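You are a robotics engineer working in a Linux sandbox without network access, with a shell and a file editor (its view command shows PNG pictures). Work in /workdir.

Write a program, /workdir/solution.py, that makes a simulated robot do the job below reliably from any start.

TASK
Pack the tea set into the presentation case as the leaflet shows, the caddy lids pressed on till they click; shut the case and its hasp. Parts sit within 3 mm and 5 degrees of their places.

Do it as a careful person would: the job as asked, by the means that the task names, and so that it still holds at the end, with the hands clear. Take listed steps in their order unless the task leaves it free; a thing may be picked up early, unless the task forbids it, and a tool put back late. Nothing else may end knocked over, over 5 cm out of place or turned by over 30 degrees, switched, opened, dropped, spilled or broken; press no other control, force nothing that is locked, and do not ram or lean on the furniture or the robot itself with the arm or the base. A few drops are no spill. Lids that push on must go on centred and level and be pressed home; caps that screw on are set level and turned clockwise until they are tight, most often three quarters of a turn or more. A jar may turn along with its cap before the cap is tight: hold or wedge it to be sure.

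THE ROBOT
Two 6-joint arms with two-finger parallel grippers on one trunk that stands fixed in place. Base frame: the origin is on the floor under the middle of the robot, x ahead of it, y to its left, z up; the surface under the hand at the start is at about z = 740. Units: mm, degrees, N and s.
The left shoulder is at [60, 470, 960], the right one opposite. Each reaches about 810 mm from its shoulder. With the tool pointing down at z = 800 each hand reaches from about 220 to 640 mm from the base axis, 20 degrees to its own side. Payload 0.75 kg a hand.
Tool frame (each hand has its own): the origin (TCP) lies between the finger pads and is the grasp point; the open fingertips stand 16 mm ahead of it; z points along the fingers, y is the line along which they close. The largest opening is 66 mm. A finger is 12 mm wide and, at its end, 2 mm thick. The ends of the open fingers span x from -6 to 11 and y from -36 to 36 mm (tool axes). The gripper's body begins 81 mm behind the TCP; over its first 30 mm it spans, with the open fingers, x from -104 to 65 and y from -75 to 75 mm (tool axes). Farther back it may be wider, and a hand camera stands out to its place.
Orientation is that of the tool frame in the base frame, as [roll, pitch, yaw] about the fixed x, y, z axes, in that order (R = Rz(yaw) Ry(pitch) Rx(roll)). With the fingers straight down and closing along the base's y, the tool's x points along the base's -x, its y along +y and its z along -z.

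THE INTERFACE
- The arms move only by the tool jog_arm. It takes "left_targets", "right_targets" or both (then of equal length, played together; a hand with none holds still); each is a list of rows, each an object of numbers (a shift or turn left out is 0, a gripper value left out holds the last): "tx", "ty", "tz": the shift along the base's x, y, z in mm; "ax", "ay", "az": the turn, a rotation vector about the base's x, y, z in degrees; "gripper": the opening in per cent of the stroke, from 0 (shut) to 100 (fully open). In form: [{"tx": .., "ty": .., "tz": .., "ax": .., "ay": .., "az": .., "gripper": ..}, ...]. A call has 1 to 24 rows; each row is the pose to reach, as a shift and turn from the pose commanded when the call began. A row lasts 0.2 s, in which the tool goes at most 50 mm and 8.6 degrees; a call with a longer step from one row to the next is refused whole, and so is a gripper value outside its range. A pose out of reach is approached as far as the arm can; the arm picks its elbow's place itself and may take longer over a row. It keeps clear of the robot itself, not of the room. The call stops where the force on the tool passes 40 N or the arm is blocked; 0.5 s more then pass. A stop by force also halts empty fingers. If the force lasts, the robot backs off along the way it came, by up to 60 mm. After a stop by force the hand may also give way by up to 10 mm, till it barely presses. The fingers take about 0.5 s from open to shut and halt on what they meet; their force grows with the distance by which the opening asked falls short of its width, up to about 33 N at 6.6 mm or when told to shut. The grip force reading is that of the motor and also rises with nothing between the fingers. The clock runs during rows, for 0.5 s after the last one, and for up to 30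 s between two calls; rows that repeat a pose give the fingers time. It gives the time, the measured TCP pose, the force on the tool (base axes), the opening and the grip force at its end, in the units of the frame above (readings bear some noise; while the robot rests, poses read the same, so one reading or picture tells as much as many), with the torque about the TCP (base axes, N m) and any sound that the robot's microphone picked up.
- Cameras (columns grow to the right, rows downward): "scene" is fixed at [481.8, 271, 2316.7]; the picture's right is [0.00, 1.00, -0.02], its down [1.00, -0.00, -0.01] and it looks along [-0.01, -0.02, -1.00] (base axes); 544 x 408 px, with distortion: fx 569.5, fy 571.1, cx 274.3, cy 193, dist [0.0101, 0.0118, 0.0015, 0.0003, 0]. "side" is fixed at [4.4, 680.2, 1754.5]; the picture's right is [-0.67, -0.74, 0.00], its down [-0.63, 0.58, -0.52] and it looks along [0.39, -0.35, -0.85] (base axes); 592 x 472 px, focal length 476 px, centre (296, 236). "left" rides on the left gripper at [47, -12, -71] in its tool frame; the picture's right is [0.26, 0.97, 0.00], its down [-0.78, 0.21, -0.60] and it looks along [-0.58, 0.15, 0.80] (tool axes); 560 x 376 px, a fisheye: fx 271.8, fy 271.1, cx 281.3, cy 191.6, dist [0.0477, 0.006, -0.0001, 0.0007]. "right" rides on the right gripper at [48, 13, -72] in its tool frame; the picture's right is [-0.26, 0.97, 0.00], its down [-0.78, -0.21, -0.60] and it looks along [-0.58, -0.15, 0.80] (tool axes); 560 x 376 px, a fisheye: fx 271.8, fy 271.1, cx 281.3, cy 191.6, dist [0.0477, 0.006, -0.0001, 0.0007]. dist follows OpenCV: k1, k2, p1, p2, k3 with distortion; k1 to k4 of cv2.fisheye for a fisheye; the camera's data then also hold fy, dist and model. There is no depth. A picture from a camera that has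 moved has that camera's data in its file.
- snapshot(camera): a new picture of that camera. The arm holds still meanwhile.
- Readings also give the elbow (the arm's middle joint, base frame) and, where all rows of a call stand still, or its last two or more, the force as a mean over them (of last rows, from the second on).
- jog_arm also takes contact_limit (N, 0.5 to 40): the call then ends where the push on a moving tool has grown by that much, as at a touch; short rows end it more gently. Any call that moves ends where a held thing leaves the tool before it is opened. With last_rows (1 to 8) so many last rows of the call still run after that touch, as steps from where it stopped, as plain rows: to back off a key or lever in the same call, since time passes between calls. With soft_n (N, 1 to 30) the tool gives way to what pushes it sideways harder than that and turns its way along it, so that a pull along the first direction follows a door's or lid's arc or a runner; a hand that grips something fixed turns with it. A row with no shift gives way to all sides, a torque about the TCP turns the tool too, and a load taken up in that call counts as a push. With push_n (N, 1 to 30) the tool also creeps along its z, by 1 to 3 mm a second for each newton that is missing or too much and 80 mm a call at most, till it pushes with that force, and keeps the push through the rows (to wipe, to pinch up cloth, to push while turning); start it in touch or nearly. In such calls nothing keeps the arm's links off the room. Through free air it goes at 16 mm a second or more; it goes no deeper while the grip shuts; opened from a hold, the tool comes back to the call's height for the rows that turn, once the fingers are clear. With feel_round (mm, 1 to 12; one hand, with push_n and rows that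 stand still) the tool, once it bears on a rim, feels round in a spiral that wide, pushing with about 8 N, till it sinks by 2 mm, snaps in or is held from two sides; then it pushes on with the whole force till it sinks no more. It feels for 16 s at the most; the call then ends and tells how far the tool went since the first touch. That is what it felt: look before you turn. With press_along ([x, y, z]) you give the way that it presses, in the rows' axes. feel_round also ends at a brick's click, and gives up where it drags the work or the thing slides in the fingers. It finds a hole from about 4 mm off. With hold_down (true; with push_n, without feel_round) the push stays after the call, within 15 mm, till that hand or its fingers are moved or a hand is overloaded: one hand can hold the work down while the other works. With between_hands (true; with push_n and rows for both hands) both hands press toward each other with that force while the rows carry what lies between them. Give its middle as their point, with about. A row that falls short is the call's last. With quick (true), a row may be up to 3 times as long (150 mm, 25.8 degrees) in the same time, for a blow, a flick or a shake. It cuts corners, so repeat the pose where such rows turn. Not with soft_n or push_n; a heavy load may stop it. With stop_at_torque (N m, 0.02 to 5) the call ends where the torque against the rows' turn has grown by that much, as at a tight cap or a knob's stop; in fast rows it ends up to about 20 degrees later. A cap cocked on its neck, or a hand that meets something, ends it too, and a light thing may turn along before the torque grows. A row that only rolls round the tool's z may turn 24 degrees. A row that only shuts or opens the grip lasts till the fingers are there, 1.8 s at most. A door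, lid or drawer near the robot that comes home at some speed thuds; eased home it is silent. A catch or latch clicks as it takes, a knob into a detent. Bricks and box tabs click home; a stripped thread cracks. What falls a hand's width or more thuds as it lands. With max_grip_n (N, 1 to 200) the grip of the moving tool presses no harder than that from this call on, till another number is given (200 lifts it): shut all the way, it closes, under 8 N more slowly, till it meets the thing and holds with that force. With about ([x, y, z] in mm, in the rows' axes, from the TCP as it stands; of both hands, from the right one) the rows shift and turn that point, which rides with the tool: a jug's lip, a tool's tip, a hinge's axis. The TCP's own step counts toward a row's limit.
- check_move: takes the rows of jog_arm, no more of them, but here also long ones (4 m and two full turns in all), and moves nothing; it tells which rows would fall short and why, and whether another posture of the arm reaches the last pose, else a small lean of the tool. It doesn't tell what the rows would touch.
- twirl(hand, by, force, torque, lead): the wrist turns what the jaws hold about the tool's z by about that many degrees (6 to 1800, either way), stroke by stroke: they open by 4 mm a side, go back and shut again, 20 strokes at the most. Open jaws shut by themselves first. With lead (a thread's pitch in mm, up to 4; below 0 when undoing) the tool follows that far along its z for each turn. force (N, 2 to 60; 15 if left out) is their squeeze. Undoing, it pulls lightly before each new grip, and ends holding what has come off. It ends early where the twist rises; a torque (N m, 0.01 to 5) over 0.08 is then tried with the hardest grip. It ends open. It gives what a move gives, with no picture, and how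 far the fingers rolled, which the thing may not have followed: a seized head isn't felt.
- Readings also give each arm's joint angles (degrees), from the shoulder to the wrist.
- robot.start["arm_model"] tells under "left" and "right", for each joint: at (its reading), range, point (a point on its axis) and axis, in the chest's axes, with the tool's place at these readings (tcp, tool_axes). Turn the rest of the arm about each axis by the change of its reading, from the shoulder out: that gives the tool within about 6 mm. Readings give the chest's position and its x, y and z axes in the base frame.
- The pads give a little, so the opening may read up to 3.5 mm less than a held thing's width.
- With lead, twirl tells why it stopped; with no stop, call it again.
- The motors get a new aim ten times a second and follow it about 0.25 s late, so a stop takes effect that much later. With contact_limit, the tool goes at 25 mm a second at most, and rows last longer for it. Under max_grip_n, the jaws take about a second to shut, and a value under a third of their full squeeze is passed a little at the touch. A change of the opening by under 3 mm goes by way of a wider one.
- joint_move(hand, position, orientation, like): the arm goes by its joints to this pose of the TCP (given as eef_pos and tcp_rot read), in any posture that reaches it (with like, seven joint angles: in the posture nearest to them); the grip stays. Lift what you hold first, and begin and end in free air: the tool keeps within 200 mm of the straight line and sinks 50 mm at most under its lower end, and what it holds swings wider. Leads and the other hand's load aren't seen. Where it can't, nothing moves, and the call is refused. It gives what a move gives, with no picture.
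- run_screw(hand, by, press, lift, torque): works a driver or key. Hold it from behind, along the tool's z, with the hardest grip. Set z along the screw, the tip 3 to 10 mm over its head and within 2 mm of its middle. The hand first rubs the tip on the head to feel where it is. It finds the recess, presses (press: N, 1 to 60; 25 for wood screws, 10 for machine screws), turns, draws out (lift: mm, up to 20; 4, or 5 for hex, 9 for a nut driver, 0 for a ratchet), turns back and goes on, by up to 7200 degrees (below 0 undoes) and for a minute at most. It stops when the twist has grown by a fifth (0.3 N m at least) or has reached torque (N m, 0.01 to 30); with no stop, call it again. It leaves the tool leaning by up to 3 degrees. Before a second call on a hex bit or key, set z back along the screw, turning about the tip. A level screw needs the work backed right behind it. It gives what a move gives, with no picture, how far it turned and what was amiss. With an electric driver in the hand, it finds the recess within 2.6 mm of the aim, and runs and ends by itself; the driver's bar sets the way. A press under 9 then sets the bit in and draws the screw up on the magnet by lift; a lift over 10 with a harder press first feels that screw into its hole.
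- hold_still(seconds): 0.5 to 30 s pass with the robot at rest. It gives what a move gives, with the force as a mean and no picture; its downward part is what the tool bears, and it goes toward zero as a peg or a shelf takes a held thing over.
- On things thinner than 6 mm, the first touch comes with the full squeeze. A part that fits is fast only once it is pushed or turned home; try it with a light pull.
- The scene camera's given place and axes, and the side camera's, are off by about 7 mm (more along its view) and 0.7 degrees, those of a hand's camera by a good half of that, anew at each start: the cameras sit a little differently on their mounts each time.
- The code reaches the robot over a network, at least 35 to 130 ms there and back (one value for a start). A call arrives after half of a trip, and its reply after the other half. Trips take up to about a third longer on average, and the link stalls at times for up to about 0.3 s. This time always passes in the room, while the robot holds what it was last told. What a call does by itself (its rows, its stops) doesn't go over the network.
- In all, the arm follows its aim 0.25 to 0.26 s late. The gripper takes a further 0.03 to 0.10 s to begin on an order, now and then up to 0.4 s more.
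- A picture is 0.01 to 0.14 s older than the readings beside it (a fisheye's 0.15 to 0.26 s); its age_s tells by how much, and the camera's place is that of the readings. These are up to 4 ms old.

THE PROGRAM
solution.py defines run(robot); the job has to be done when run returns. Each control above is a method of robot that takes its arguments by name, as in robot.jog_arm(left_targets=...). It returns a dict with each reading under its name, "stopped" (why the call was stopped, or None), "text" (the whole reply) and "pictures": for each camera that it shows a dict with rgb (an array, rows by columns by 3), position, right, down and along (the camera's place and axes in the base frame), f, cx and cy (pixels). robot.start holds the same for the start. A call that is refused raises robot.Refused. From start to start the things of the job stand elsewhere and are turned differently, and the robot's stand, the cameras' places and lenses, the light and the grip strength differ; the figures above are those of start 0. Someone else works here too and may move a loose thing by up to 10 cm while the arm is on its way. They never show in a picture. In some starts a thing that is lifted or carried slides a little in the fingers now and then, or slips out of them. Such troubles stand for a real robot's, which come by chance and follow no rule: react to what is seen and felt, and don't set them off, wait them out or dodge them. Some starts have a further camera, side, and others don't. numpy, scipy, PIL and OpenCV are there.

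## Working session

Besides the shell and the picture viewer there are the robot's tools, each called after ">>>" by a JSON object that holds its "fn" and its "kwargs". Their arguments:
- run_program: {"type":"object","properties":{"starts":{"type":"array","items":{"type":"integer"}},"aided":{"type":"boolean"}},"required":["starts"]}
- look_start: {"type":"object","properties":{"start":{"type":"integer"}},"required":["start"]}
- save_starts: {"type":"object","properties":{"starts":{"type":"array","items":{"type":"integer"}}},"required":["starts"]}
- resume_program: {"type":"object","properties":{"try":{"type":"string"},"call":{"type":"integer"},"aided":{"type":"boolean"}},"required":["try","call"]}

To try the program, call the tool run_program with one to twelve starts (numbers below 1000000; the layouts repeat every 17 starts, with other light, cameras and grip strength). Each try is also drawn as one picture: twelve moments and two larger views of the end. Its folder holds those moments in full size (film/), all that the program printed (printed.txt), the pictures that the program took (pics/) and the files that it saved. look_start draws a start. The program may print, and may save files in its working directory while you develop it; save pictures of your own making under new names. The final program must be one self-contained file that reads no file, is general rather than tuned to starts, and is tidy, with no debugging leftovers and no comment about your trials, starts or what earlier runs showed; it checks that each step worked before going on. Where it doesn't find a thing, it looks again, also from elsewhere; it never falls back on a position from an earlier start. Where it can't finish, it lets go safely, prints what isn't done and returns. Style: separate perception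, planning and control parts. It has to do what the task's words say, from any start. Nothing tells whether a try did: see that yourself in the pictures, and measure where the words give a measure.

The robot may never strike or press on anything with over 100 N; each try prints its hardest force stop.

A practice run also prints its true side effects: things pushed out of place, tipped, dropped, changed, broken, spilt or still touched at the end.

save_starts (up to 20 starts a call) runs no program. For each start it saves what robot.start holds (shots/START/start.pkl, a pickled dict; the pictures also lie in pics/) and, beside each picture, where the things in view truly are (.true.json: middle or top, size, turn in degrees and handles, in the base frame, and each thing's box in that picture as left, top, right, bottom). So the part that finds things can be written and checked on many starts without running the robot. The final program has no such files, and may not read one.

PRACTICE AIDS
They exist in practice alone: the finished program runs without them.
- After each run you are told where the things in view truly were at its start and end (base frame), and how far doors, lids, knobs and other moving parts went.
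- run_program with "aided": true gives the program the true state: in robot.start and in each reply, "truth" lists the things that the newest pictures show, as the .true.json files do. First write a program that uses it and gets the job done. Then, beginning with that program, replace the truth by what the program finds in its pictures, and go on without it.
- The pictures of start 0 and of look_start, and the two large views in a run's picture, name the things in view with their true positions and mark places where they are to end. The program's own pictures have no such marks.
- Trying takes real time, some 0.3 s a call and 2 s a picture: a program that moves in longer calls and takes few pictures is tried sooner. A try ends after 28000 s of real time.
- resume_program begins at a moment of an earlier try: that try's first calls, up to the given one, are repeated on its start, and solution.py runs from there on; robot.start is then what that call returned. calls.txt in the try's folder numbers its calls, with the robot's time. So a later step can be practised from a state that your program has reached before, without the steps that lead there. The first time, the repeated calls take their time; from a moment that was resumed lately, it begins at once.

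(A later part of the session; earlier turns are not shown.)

```bash
cd /workdir && ls runs/052_start119/pics | grep png | tail -150 | tr '\n' ' '; cat mont.py; cat exp/nv.py; cat runs/052_start119/pics/200_*.json
```

```text
295_left.png 297_left.png 305_left.png 307_left.png 309_left.png 317_left.png 319_left.png 328_left.png 330_left.png 332_left.png 342_left.png 344_left.png 355_left.png 358_left.png 360_left.png 368_left.png 370_left.png 378_left.png 381_left.png 383_left.png 391_left.png 393_left.png 405_left.png 407_left.png 409_left.png 414_scene.png 416_left.png 418_left.png 420_left.png 422_left.png 424_left.png 426_left.png 428_left.png 430_left.png 433_right.png 436_right.png 438_right.png 440_right.png 442_right.png 446_left.png 448_left.png 456_left.png 458_left.png 464_left.png 467_left.png 469_left.png 478_left.png 481_left.png 488_left.png 492_right.png 494_right.png 500_right.png 505_right.png 510_left.png 512_left.png 518_left.png 520_left.png 525_left.png 528_right.png 530_right.png 539_right.png 541_right.png 550_right.png 552_right.png 554_right.png 562_right.png 568_right.png 572_left.png 574_left.png 581_left.png 583_left.png 592_left.png 596_right.png 598_right.png 604_right.png 609_right.png 613_left.png 615_left.png 621_left.png 623_left.png 633_left.png 636_right.png 638_right.png 644_right.png 649_right.png 653_left.png 655_left.png 661_left.png 663_left.png 674_left.png 678_right.png 680_right.png 686_right.png 688_right.png 697_right.png 704_right.png 717_right.png 721_left.png 723_left.png 725_left.png 727_left.png 733_left.png 735_left.png 744_left.png 747_left.png 749_left.png 751_left.png 753_left.png 759_left.png 761_left.png 771_left.png 773_left.png 775_left.png 777_left.png 779_left.png 785_left.png 787_left.png 797_left.png 807_left.png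 809_left.png 811_left.png 813_left.png 815_left.png 821_left.png 823_left.png 833_left.png 835_left.png 837_left.png 839_left.png 841_left.png 847_left.png 855_left.png 859_right.png 861_right.png 868_right.png 874_right.png 879_left.png 881_left.png 887_left.png 889_left.png 896_left.png 898_left.png 900_left.png 902_left.png 904_left.png 906_left.png 908_left.png 925_scene.png 927_left.png 933_left.png import sys,cv2,numpy as np
def mont(files,out,cols=2,scale=1.0,label=True):
    ims=[]
    for f in files:
        im=cv2.imread(f) if isinstance(f,str) else f
        im=cv2.resize(im,None,fx=scale,fy=scale,interpolation=cv2.INTER_CUBIC if scale>1 else cv2.INTER_AREA)
        if label and isinstance(f,str): cv2.putText(im,f.split('/')[-1][:-4],(4,14),0,0.5,(0,255,255),1)
        ims.append(im)
    h=max(i.shape[0] for i in ims); w=max(i.shape[1] for i in ims)
    rows=(len(ims)+cols-1)//cols
    M=np.zeros((rows*h,cols*w,3),np.uint8)
    for k,i in enumerate(ims): M[k//cols*h:k//cols*h+i.shape[0],k%cols*w:k%cols*w+i.shape[1]]=i
    cv2.imwrite(out,M)
if __name__=='__main__':
    mont(sys.argv[4:],sys.argv[1],int(sys.argv[2]),float(sys.argv[3]))
"views of a run's notes: nv.py run n1 n2 ... [full] [half=..]"
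from mk import *
from mont import mont
S={s.name:s for s in TEA_SET}
def notes(run):
    pic=None; out=[]; start=None
    for name,kw,o in calls_of(run,False):
        if name=='start': start=o
        if name=='snapshot': pic=(kw['camera'],o['pictures'][kw['camera']]); tr=o.get('truth')
        if name=='note' and kw['kind']=='view': out.append(dict(kw,pic=pic[1],side=pic[0],truth=tr))
    G={}
    for side in SIDES:
        p=start['pictures'].get(side) if start.get('pictures') else None
        G[side]=white_balance(dict(p,rgb=cv2.imdecode(np.frombuffer(p['rgb'],np.uint8),1))) if p and start['time_s']==0 else np.ones(3)
    for n in out: n['gains']=n.get('gains',G[n['side']])
    return out
def view_of(n):
    p=dict(n['pic'],rgb=cv2.imdecode(np.frombuffer(n['pic']['rgb'],np.uint8),1)); v=View(p,n['cam'],n['gains']); v.hidden=np.unpackbits(n['hidden']).reshape(376,560); return v
def agree(shape,T,v,half=45,n=300,label='',reach=3):
    p=apply(T,shape.middle); e=shape.outline(apply(inverse(T),v.eye)).placed(T); m=v.match(e,reach,v.hidden); P=e.point[m.visible]; miss=m.misses(v,P)
    im=crop(v,p,half,n,(),None); _,pr=gaze(None or vars(sys.modules['sol']),v,p,half,n)
    for u,f,d in zip(pr(P),m.found,miss): cv2.circle(im,(int(u[0]*4),int(u[1]*4)),5,(0,0,255) if not f else (0,255,0) if abs(d)<.9 else (255,100,0) if d>0 else (0,220,255),-1,cv2.LINE_AA,2)
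    cv2.putText(im,label,(2,12),0,.45,(255,255,255)); return im
if __name__=='__main__':
    N={n['n']:n for n in notes(sys.argv[1])}; ims=[]; full='full' in sys.argv
    for a in sys.argv[2:]:
        if not a.isdigit(): continue
        n=N[int(a)]; v=view_of(n); sh=S[n['shape']]; lab='%s %s %.2f'%(a,n['what'],n['merit'])
        if full:
            im=draw(v,[(apply(n['T'],sh.outline(apply(inverse(n['T']),v.eye)).point),(0,0,255))],1.0); cv2.putText(im,lab,(2,12),0,.45,(255,255,255)); ims.append(im)
        else: ims.append(agree(sh,n['T'],v,max(45,sh.span+8),label=lab))
    mont(ims,'v/a.png',3 if full else 5,1)cat: 'runs/052_start119/pics/200_*.json': No such file or directory
```

```bash
cd /workdir && cat src/l_places.py src/m_control.py
```

```text
# ======================================================================
# Planning: the places of the parts, in the leaflet's order
# ======================================================================

class Place:
    """Where a part belongs: over a well, its foot at a height, having passed a rim at another (case's frame).

    It is sunk so deep into what bears it, unless it goes over that, as a caddy's lid does.
    """

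    def __init__(self, name, shape, well, foot, rim, base=None):
        self.name, self.shape, self.base = name, shape, base
        self.T = pose([*WELLS[well][:2], foot] if well else [0.0, np.mean(SCOOP_SLOT), foot])
        self.entry = rim - foot
        self.sunk = 0.0 if shape in CADDY_LIDS else self.entry


def in_well(name, shape):
    return Place(name, shape, name, INSERT_TOP - WELLS[name][3], INSERT_TOP)


def on_top(name, shape, base, entry):
    rim = base.T[2, 3] + base.shape.height
    return Place(name, shape, base.name, rim - entry, rim, base)


def leaflet_places():
    teapot, pitcher = in_well('teapot', TEAPOT), in_well('pitcher', PITCHER)
    infuser = on_top('infuser', INFUSER, teapot, 30.3)
    pot_lid = Place('teapot lid', POT_LID, 'teapot', infuser.T[2, 3] + INFUSER.height - 5.3,
                    infuser.T[2, 3] + INFUSER.height, infuser)
    caddies = [in_well('red caddy', RED_CADDY), in_well('green caddy', GREEN_CADDY)]
    saucers = [in_well('saucer %d' % number, SAUCER) for number in (1, 2, 3, 4)]
    return ([teapot, pitcher, infuser, on_top('sieve', SIEVE, pitcher, 9.6), pot_lid] + caddies
            + [on_top(shape.name, shape, caddy, 12.5) for shape, caddy in zip(CADDY_LIDS, caddies)] + saucers
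            + [on_top('cup' + saucer.name[-2:], CUP, saucer, 9.0) for saucer in saucers]
            + [Place('scoop', SCOOP, None, INSERT_TOP - SCOOP_SLOT_DEPTH, INSERT_TOP)])


PLACES = leaflet_places()

# ======================================================================
# Control: moving a soft arm accurately
# ======================================================================

ROW_KEYS = ('tx', 'ty', 'tz', 'ax', 'ay', 'az')
LONGEST_ROW, CREEP = (48.0, 8.3), (10.0, 4.0)  # mm and degrees a row


def subdivided(start, path, pace):
    """The path from the start on, with further poses so that none lies more than a pace from the last."""
    return [T for a, b in zip([start, *path], path) for T in between(a, b, *pace)]


class Drive:
    """A Kalman filter on how an arm trails its command: by gravity, by a dead band against its motion, and by a drift.

    The commanded pose itself is never read, so a shift of it and a turn about its own axes are estimated too.
    """
    OFFSET, SAG, BAND, DRIFT = (slice(i, i + 6) for i in range(0, 24, 6))
    NOISE, WANDER = vec(0.12, 0.1, 0.12, 0.14, 0.15, 0.2), vec(0.05, 0.14, 0.12, 0.1, 0.1, 0.08)

    def __init__(self, linkage, angles):
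        self.linkage = linkage
        sags, sag_spreads = vec(0, -0.8, -0.55, -0.4, -0.2, 0), vec(0, 0.12, 0.15, 0.6, 0.5, 0)
        bands, band_spreads = vec(0.11, 0.68, 0.43, 0.09, 0.12, 0.18), vec(0.03, 0.08, 0.06, 0.04, 0.04, 0.05)
        self.x = np.r_[np.zeros(6), sags, bands, np.zeros(6)]
        self.P = np.diag(np.r_[np.zeros(6), sag_spreads, band_spreads, self.WANDER] ** 2)
        self.command = None
        self.restart(angles)

    def restart(self, angles):
        """Guesses the command afresh from where the arm rests."""
        self.command = self.linkage.tool(angles + self.lag(angles, 0.0))
        self.P[self.OFFSET], self.P[:, self.OFFSET] = 0.0, 0.0
        self.P[self.OFFSET, self.OFFSET] = np.diag(vec(3.0, 3.0, 4.0, 0.8, 0.8, 0.4) ** 2)

    def terms(self, angles, lead):
        """The factors of the sags, the dead bands and the drifts in the joints' lags; lead is from -1 to 1."""
        loads = self.linkage.loads(angles)
        return loads, lead * (1 + vec(0, 0.8, 0.3, 0, 0, 0) * (np.abs(loads) - 1)), np.ones_like(loads)

    def lag(self, angles, lead):
        blocks = self.SAG, self.BAND, self.DRIFT
        return sum(term * self.x[block] for term, block in zip(self.terms(angles, lead), blocks))

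    def wander(self, travel):
        keep = 0.97 * math.exp(-travel / 40.0)
        self.x[self.DRIFT] *= keep
        self.P[self.DRIFT] *= keep
        self.P[:, self.DRIFT] *= keep
        self.P[self.DRIFT, self.DRIFT] += np.diag(self.WANDER ** 2 * (1 - keep ** 2))

    def _offset(self, step):
        return pose(self.command[:3, 3] + step[:3], self.command[:3, :3] @ turn(step[3:]))

    def learn(self, angles, lead, slid):
        """Takes in where the joints that slid came to rest."""
        steps = np.vstack([np.zeros(6), 0.01 * np.eye(6)])
        aims = self.linkage.solve(np.array([self._offset(step) for step in steps]))[0]
        H = np.hstack([(aims[0] - aims[1:]).T / 0.01] + [np.diag(term) for term in self.terms(angles, lead)])[slid]
        surprise = (aims[0] - angles - self.lag(angles, lead))[slid]
        S = H @ self.P @ H.T + np.diag(self.NOISE[slid] ** 2)
        S *= max(1.0, surprise @ np.linalg.solve(S, surprise) / 20.0)
        gain = self.P @ H.T @ np.linalg.inv(S)
        self.x += gain @ surprise
        self.P -= gain @ H @ self.P
        self.command = self._offset(self.x[self.OFFSET])
        self.x[self.OFFSET] = 0.0


class Arm:
    """Takes a tool to true poses."""

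    def __init__(self, robot, side, calibration):
        self.robot, self.side, self.calibration = robot, side, calibration
        self.linkage = calibration.linkages[side]
        self.load, self.hold, self.clicked = None, None, False
        self.shunned = []  # poses to which it has failed to get
        self.take(robot.start)
        self.drive = Drive(self.linkage, self.angles)

    def take(self, reading):
        self.angles = self.linkage.solve(read_pose(reading, self.side))[0]
        self.gap = reading[self.side + '_finger_gap']
        self.force = np.array(reading[self.side + '_force'], float)  #DEV
        self.calibration.travel(self.side, self.angles)
        self.carry(self.load, self.hold)

    def carry(self, part, hold):
        """From now on the part, if any, rides with the tool, at the pose hold in its frame."""
        self.load, self.hold = part, hold
        if part:
            part.T = self.pose @ hold

    def balls(self, gap=0.0):
        """The hand, with the fingers at least so wide, and its load, as balls in the tool's frame."""
        balls = hand_balls(max(self.gap, gap))
        if self.load:
            points = apply(self.hold, np.vstack(self.load.shape.hulls))
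            balls = np.vstack([balls, np.c_[points, np.zeros(len(points))]])
        return balls

    @property
    def pose(self):
        return self.calibration.tool(self.side, self.angles)

    def send(self, commands, **options):
        """Plays commanded poses; gap sets the fingers' opening (mm) from the first row on."""
        gap = options.pop('gap', None)
        extra = {} if gap is None else {'gripper': float(np.clip(100.0 * gap / FULL_GAP, 0.0, 100.0))}
        while commands:
            commands = subdivided(self.drive.command, commands, LONGEST_ROW)
            chunk, commands, begin = commands[:24], commands[24:], self.angles
            rows = [dict(zip(ROW_KEYS, difference(T, self.drive.command).tolist()), **extra) for T in chunk]
            try:
                reply = self.robot.jog_arm(**{self.side + '_targets': rows}, **options)
            except self.robot.Refused as refusal:
                raise Trouble('a move was refused: %s' % refusal)
            self.take(reply)
            self.clicked |= any(sound in (reply.get('heard') or '') for sound in ('snap', 'click'))
            self.drive.command = chunk[-1]
            self.drive.wander(norm(self.angles - begin))
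            if reply['stopped'] or 'out of reach' in reply['text']:
                self.drive.restart(self.angles)
            if reply['stopped']:
                break
        if self.load and gap is None and self.gap < self.load.grip.width - 7.0:
            raise Lost(self.load, 'has slipped out of the fingers')
        return reply

    def follow(self, path, pace=(36.0, 7.0), free=True, rest=1, **options):
        """Moves through true poses. Only a free move, which touches nothing, tells how the joints trail."""
        begin, leads = self.angles, [np.zeros(6)]
        goals = self.calibration.angles_for(self.side, np.array(subdivided(self.pose, path, pace)))[0]
        goals = np.vstack([np.linspace(a, b, 2 + int(np.abs(b - a).max() / (JOINT_PACE + 1.0)))[1:]
                           for a, b in zip([begin, *goals], goals)])
        for step in np.diff(np.vstack([begin, goals]), axis=0):
            leads.append(np.clip(leads[-1] + 14.0 * step, -1.0, 1.0))
        aims = np.clip(goals + self.drive.lag(goals, np.array(leads[1:])), *(self.linkage.limits + [0.2, -0.2]).T)
        commands = list(self.linkage.tool(aims))
        reply = self.send(commands + commands[-1:] * rest, **options)
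        slid = (np.abs(leads[-1]) > 0.95) & (np.abs(self.angles - begin) > 0.06)
        if free and not reply['stopped'] and 'out of reach' not in reply['text'] and slid.any():
            self.drive.learn(self.angles, leads[-1], slid)
        return reply

    def miss(self, T, point=(0.0, 0.0, 0.0)):
        """How far a point of the tool is from where it is with the tool at T."""
        return apply(self.pose, point) - apply(T, point)

    def height_over(self, seat):
        """How far the load's foot is above where it is with the tool at the seat."""
        return self.miss(seat, self.hold[:3, 3])[2]

    def settle(self, T, tolerance, point=(0.0, 0.0, 0.0), tries=4):
        """Corrects the pose till the point is within the tolerance, or twice that in height."""
        for _ in range(tries):
            if norm(self.miss(T, point) * vec(1, 1, 0.5)) < tolerance:
                break
            self.follow([T], rest=2)
        return norm(self.miss(T, point) * vec(1, 1, 0.5))

    def reach_in(self, goal, clear):
        """Lines up so far clear of a pose and creeps to it along the tool's axis; tells whether it got there."""
        self.settle(backed_off(goal, clear), 1.5)
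        self.follow([goal], CREEP, rest=2)
        say('   reached', self.miss(goal))  #DEV
        arrived = norm(self.miss(goal)) < 7.0 and self.settle(goal, 1.6, tries=2) < 3.5
        self.relax()
        return arrived

    def relax(self):
        """Takes the strain off the joints, so that the tool neither presses nor creeps on."""
        self.follow([self.pose], free=False)

    def descend(self, seat, height):
        """Lowers the load toward a height over its seat; gives the height to which it has got."""
        self.follow([shifted(seat, UP * height)], (4.0, 4.0) if self.height_over(seat) < height + 14.0 else CREEP,
                    free=False, rest=2)
        say('   lowered', self.miss(seat, self.hold[:3, 3]), 'aim %.1f' % height)  #DEV
        return self.height_over(seat)

    def back_off(self, distance=HOVER):
        self.follow([backed_off(self.pose, min(20.0, distance)), backed_off(self.pose, distance)], (20.0, 6.0), rest=2)

    def set_gap(self, gap, **options):
        return self.send([self.drive.command], gap=gap, **options)
```

```bash
cd /workdir && P=runs/052_start119/pics; ./py mont.py v/a.png 3 1 $P/680_right.png $P/686_right.png $P/688_right.png $P/697_right.png $P/704_right.png $P/717_right.png $P/721_left.png $P/833_left.png $P/868_right.png
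```

```text
(no output)
```

View /workdir/v/a.png

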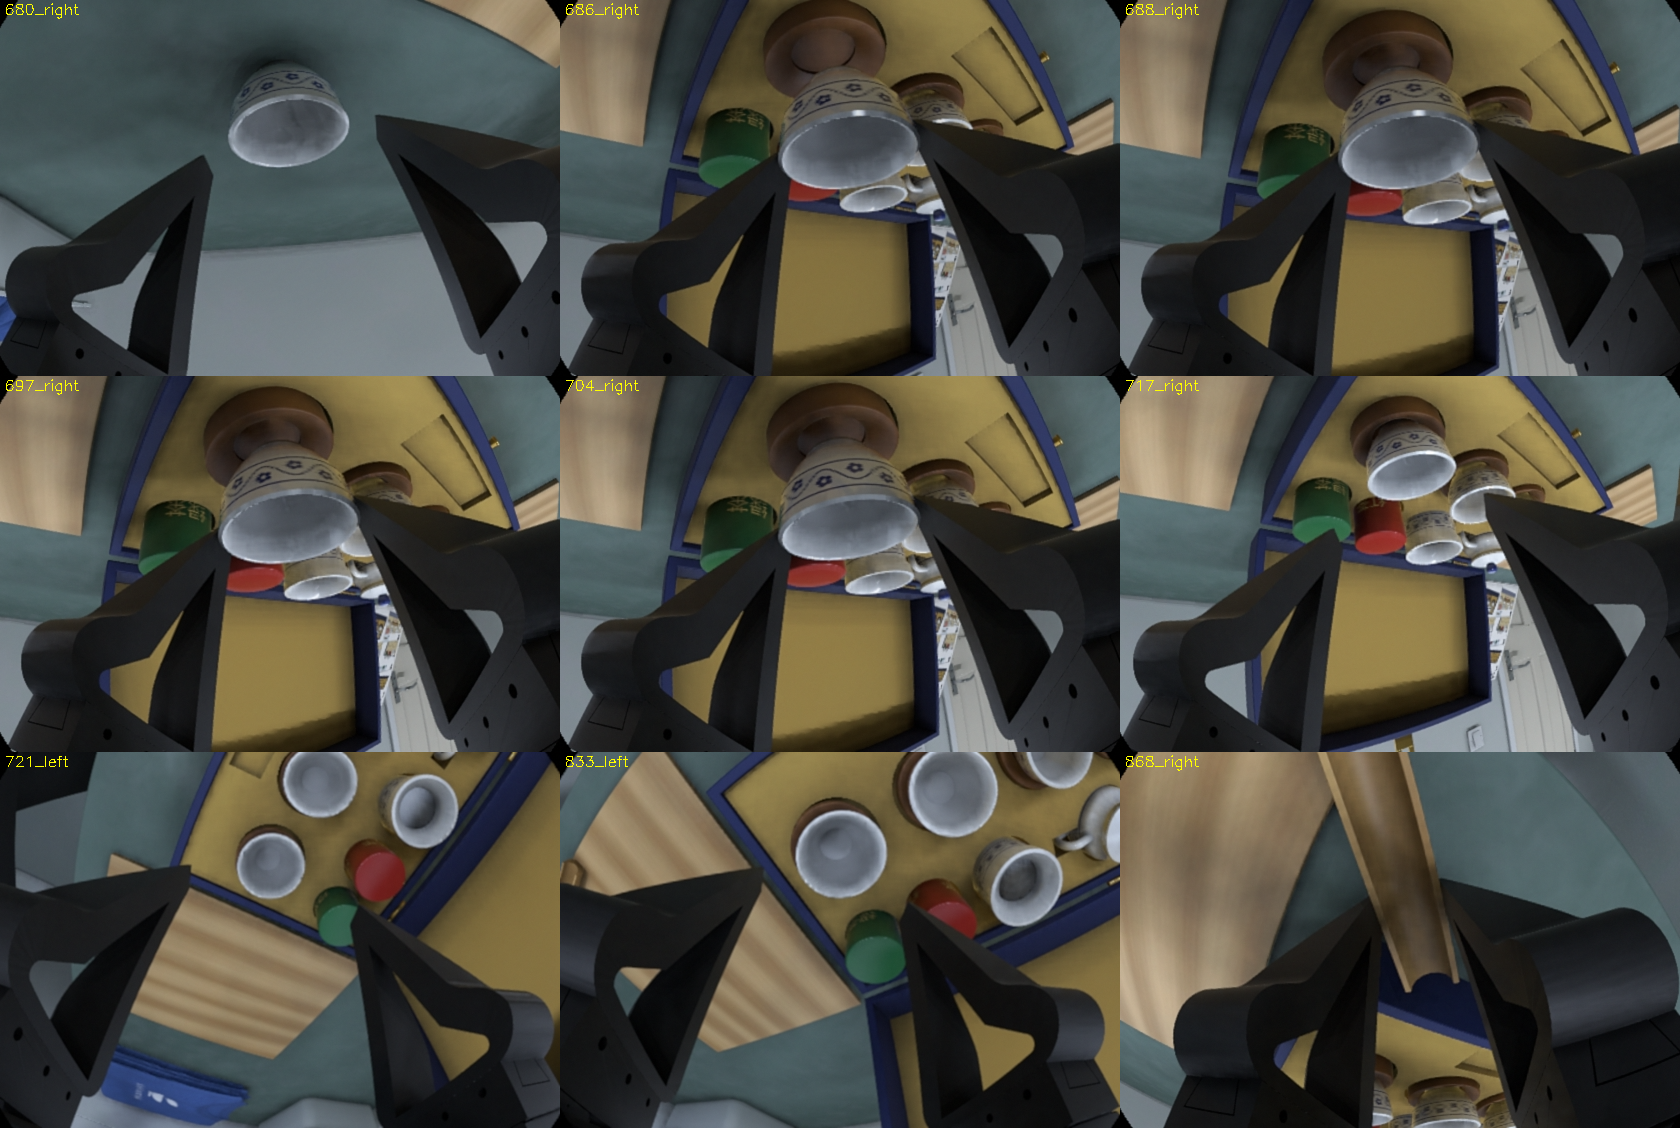

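```bash
cd /workdir && P=runs/052_start119/pics; ./py mont.py v/a.png 3 1 $P/528_right.png $P/530_right.png $P/539_right.png $P/541_right.png $P/550_right.png $P/552_right.png $P/581_left.png $P/592_left.png $P/674_left.png; sed -n '495,530p' runs/052_start119/calls.txt
```

```text
495 864.1 s jog_arm
496 865.3 s jog_arm
497 866.5 s jog_arm
498 870.1 s jog_arm
499 871.8 s jog_arm
500 873.6 s jog_arm
501 873.6 s snapshot
502 879.4 s jog_arm
503 879.5 s snapshot
504 880.9 s jog_arm
505 881.0 s snapshot
506 882.4 s jog_arm
507 883.6 s jog_arm
508 885.0 s jog_arm
509 885.9 s jog_arm
510 887.3 s jog_arm
511 888.7 s jog_arm
512 892.9 s jog_arm
513 893.0 s snapshot
514 894.6 s jog_arm
515 895.8 s jog_arm
516 896.8 s jog_arm
517 898.8 s jog_arm
518 898.8 s snapshot
519 904.5 s jog_arm
520 905.3 s jog_arm
521 910.1 s jog_arm
522 910.2 s snapshot
523 911.7 s jog_arm
524 911.7 s snapshot
525 913.1 s jog_arm
526 914.5 s jog_arm
527 915.5 s jog_arm
528 917.0 s jog_arm
529 918.4 s jog_arm
530 922.2 s jog_arm
```

View /workdir/v/a.png

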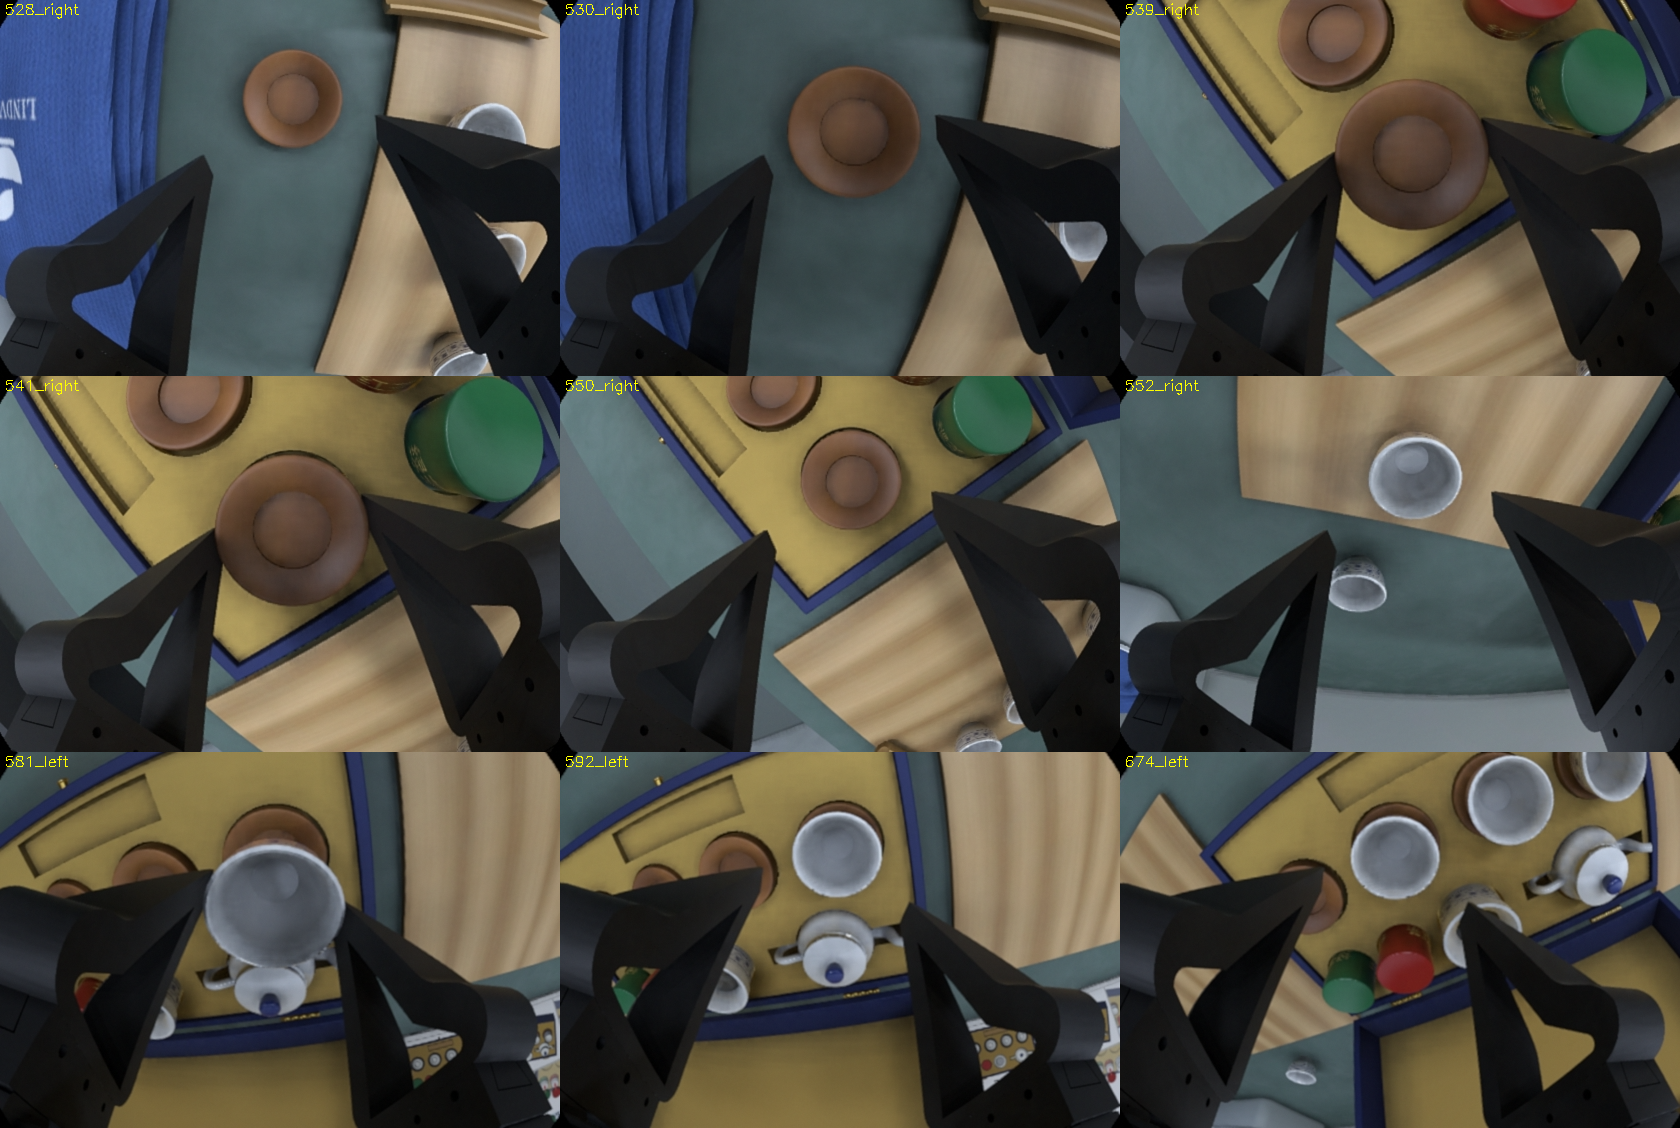

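```bash
cd /workdir && ls runs/052_start125/pics | grep png | awk -F_ '$1>540' | sed 's/.png//' | tr '\n' ' '
```

```text
542_right 544_right 550_right 555_right 558_left 560_left 567_left 569_left 578_left 580_left 582_left 584_left 586_left 593_left 599_left 602_right 604_right 613_right 615_right 627_right 636_right 640_left 644_left 647_scene 649_left 651_left 653_left 655_left 657_left 659_left 661_left 663_left 666_right 668_right 670_right 672_right 674_right 676_right 679_scene 681_left 683_left 685_left 687_left 689_left 691_left 694_left 696_left 699_right 701_right 704_right 706_right 708_right 710_right 713_right 716_left 719_left 723_scene 724_scene 726_left 728_left 730_left 732_left 734_left 736_left 738_left 740_left 743_right 745_right 747_right 749_right 751_right 753_right 755_right 760_left 762_left 764_left 766_left 768_left 770_left 773_left 776_left 779_scene 780_scene 782_left 784_left 786_left 788_left 790_left 792_left 794_left 796_left 799_right 801_right 803_right 805_right 807_right 809_right 814_left 816_left 819_scene 820_scene 822_left 824_left 826_left 828_left 830_left 832_left 835_left 837_left 839_left 841_left 844_right 846_right 848_right 850_right 852_right 855_scene 857_left 859_left 861_left 863_left 865_left 867_left 869_left 871_left 873_left 875_left 877_left 880_right 882_right 884_right 886_right 888_right 890_scene 892_left 894_left 896_left 898_left 900_left 902_left 904_left 906_left 908_left 910_left 913_right 915_right 917_right 919_right 921_right 923_right 927_left 930_left 934_scene 
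```

>>> {"fn": "save_starts", "kwargs": {"starts": [119,125]}}

```text
shots/119: start.pkl, pics/000_scene.true.json, pics/000_right.true.json, pics/000_left.true.json, pics/000_side.true.json
shots/125: start.pkl, pics/000_scene.true.json, pics/000_right.true.json, pics/000_left.true.json, pics/000_side.true.json
```

```bash
cd /workdir && ls runs/052_start125/pics | grep png | awk -F_ '$1>430 && $1<545' | sed 's/.png//' | tr '\n' ' '; P=runs/052_start125/pics; ./py mont.py v/a.png 4 0.8 $P/567_left.png $P/578_left.png $P/580_left.png $P/582_left.png $P/586_left.png $P/593_left.png $P/613_right.png $P/615_right.png $P/627_right.png $P/636_right.png $P/640_left.png $P/644_left.png
```

```text
435_right 437_right 447_right 449_right 451_right 458_right 463_right 467_left 469_left 475_left 477_left 483_left 486_right 488_right 495_right 500_right 503_left 505_left 514_scene 516_left 518_left 520_left 522_left 524_left 526_left 528_left 531_right 533_right 535_right 537_right 539_right 542_right 544_right 
```

View /workdir/v/a.png

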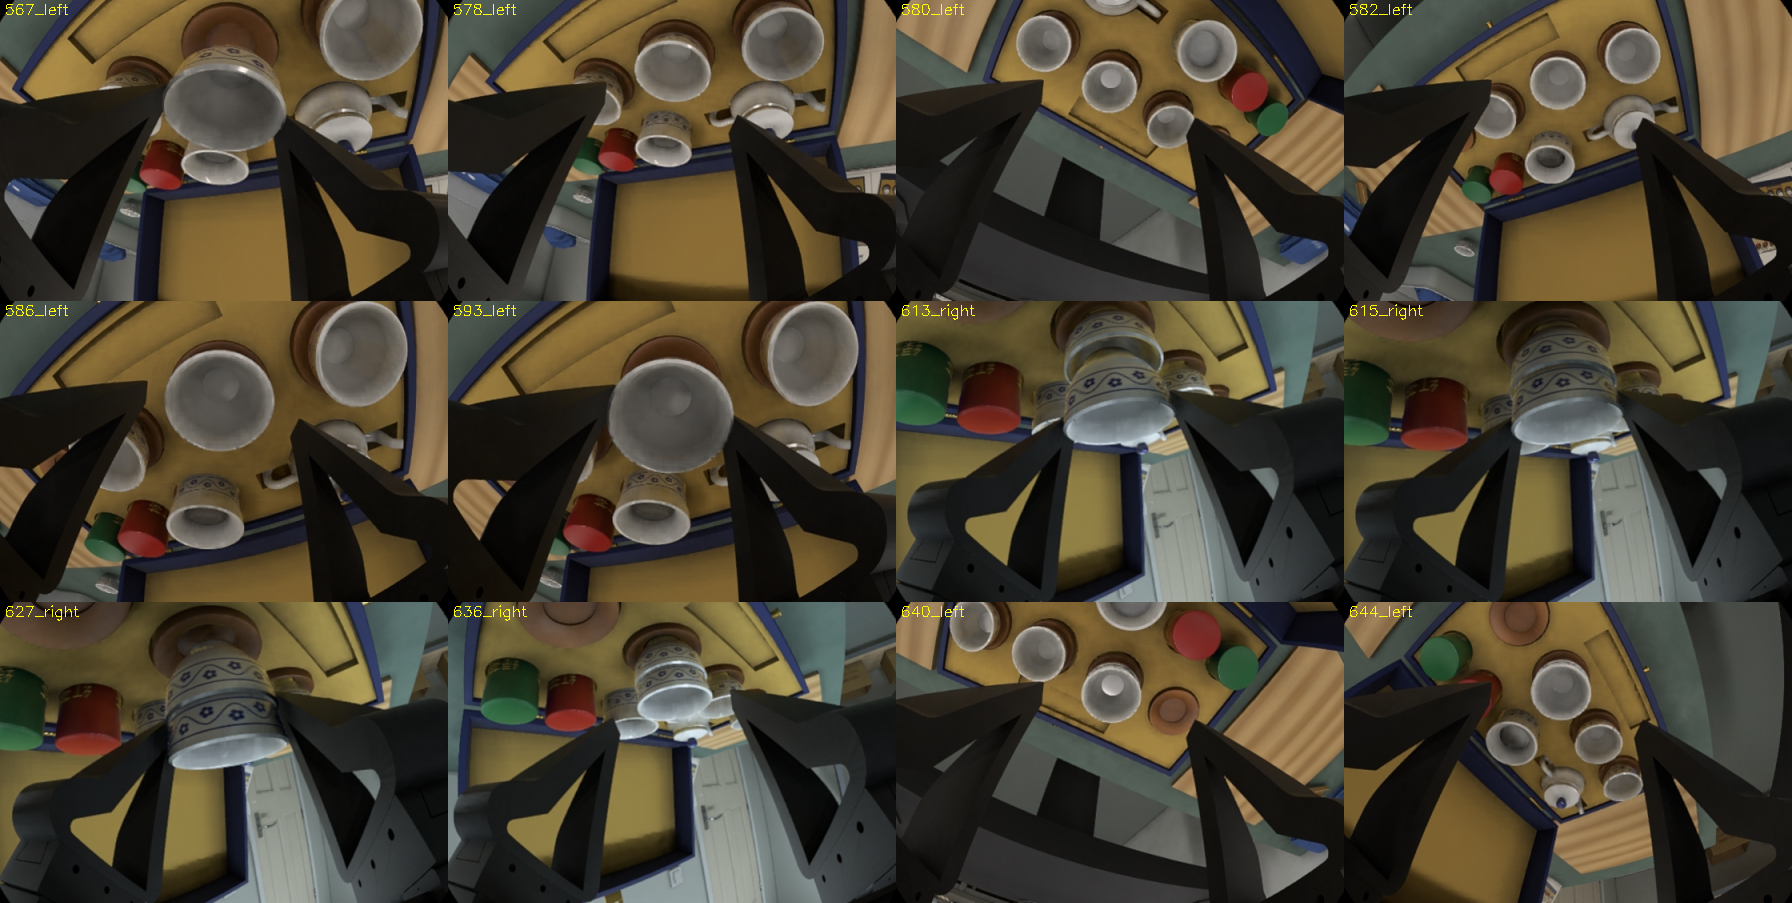

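```bash
cd /workdir && P=runs/052_start125/pics; ./py mont.py v/a.png 4 0.8 $P/495_right.png $P/500_right.png $P/503_left.png $P/505_left.png $P/514_scene.png $P/516_left.png $P/522_left.png $P/528_left.png; grep -n "" runs/052_start125/calls.txt | sed -n '468,492p' | cut -d: -f2 | tr '\n' ';'
```

```text
468 775.2 s jog_arm;469 775.2 s snapshot;470 777.1 s jog_arm;471 777.2 s snapshot;472 780.2 s jog_arm;473 780.2 s snapshot;474 783.3 s jog_arm;475 783.4 s snapshot;476 785.6 s jog_arm;477 785.6 s snapshot;478 789.5 s jog_arm;479 789.6 s snapshot;480 792.5 s jog_arm;481 792.5 s snapshot;482 796.8 s jog_arm;483 801.5 s jog_arm;484 801.5 s snapshot;485 803.4 s jog_arm;486 803.4 s snapshot;487 806.8 s jog_arm;488 806.9 s snapshot;489 809.7 s jog_arm;490 809.8 s snapshot;491 811.6 s jog_arm;492 811.7 s snapshot;
```

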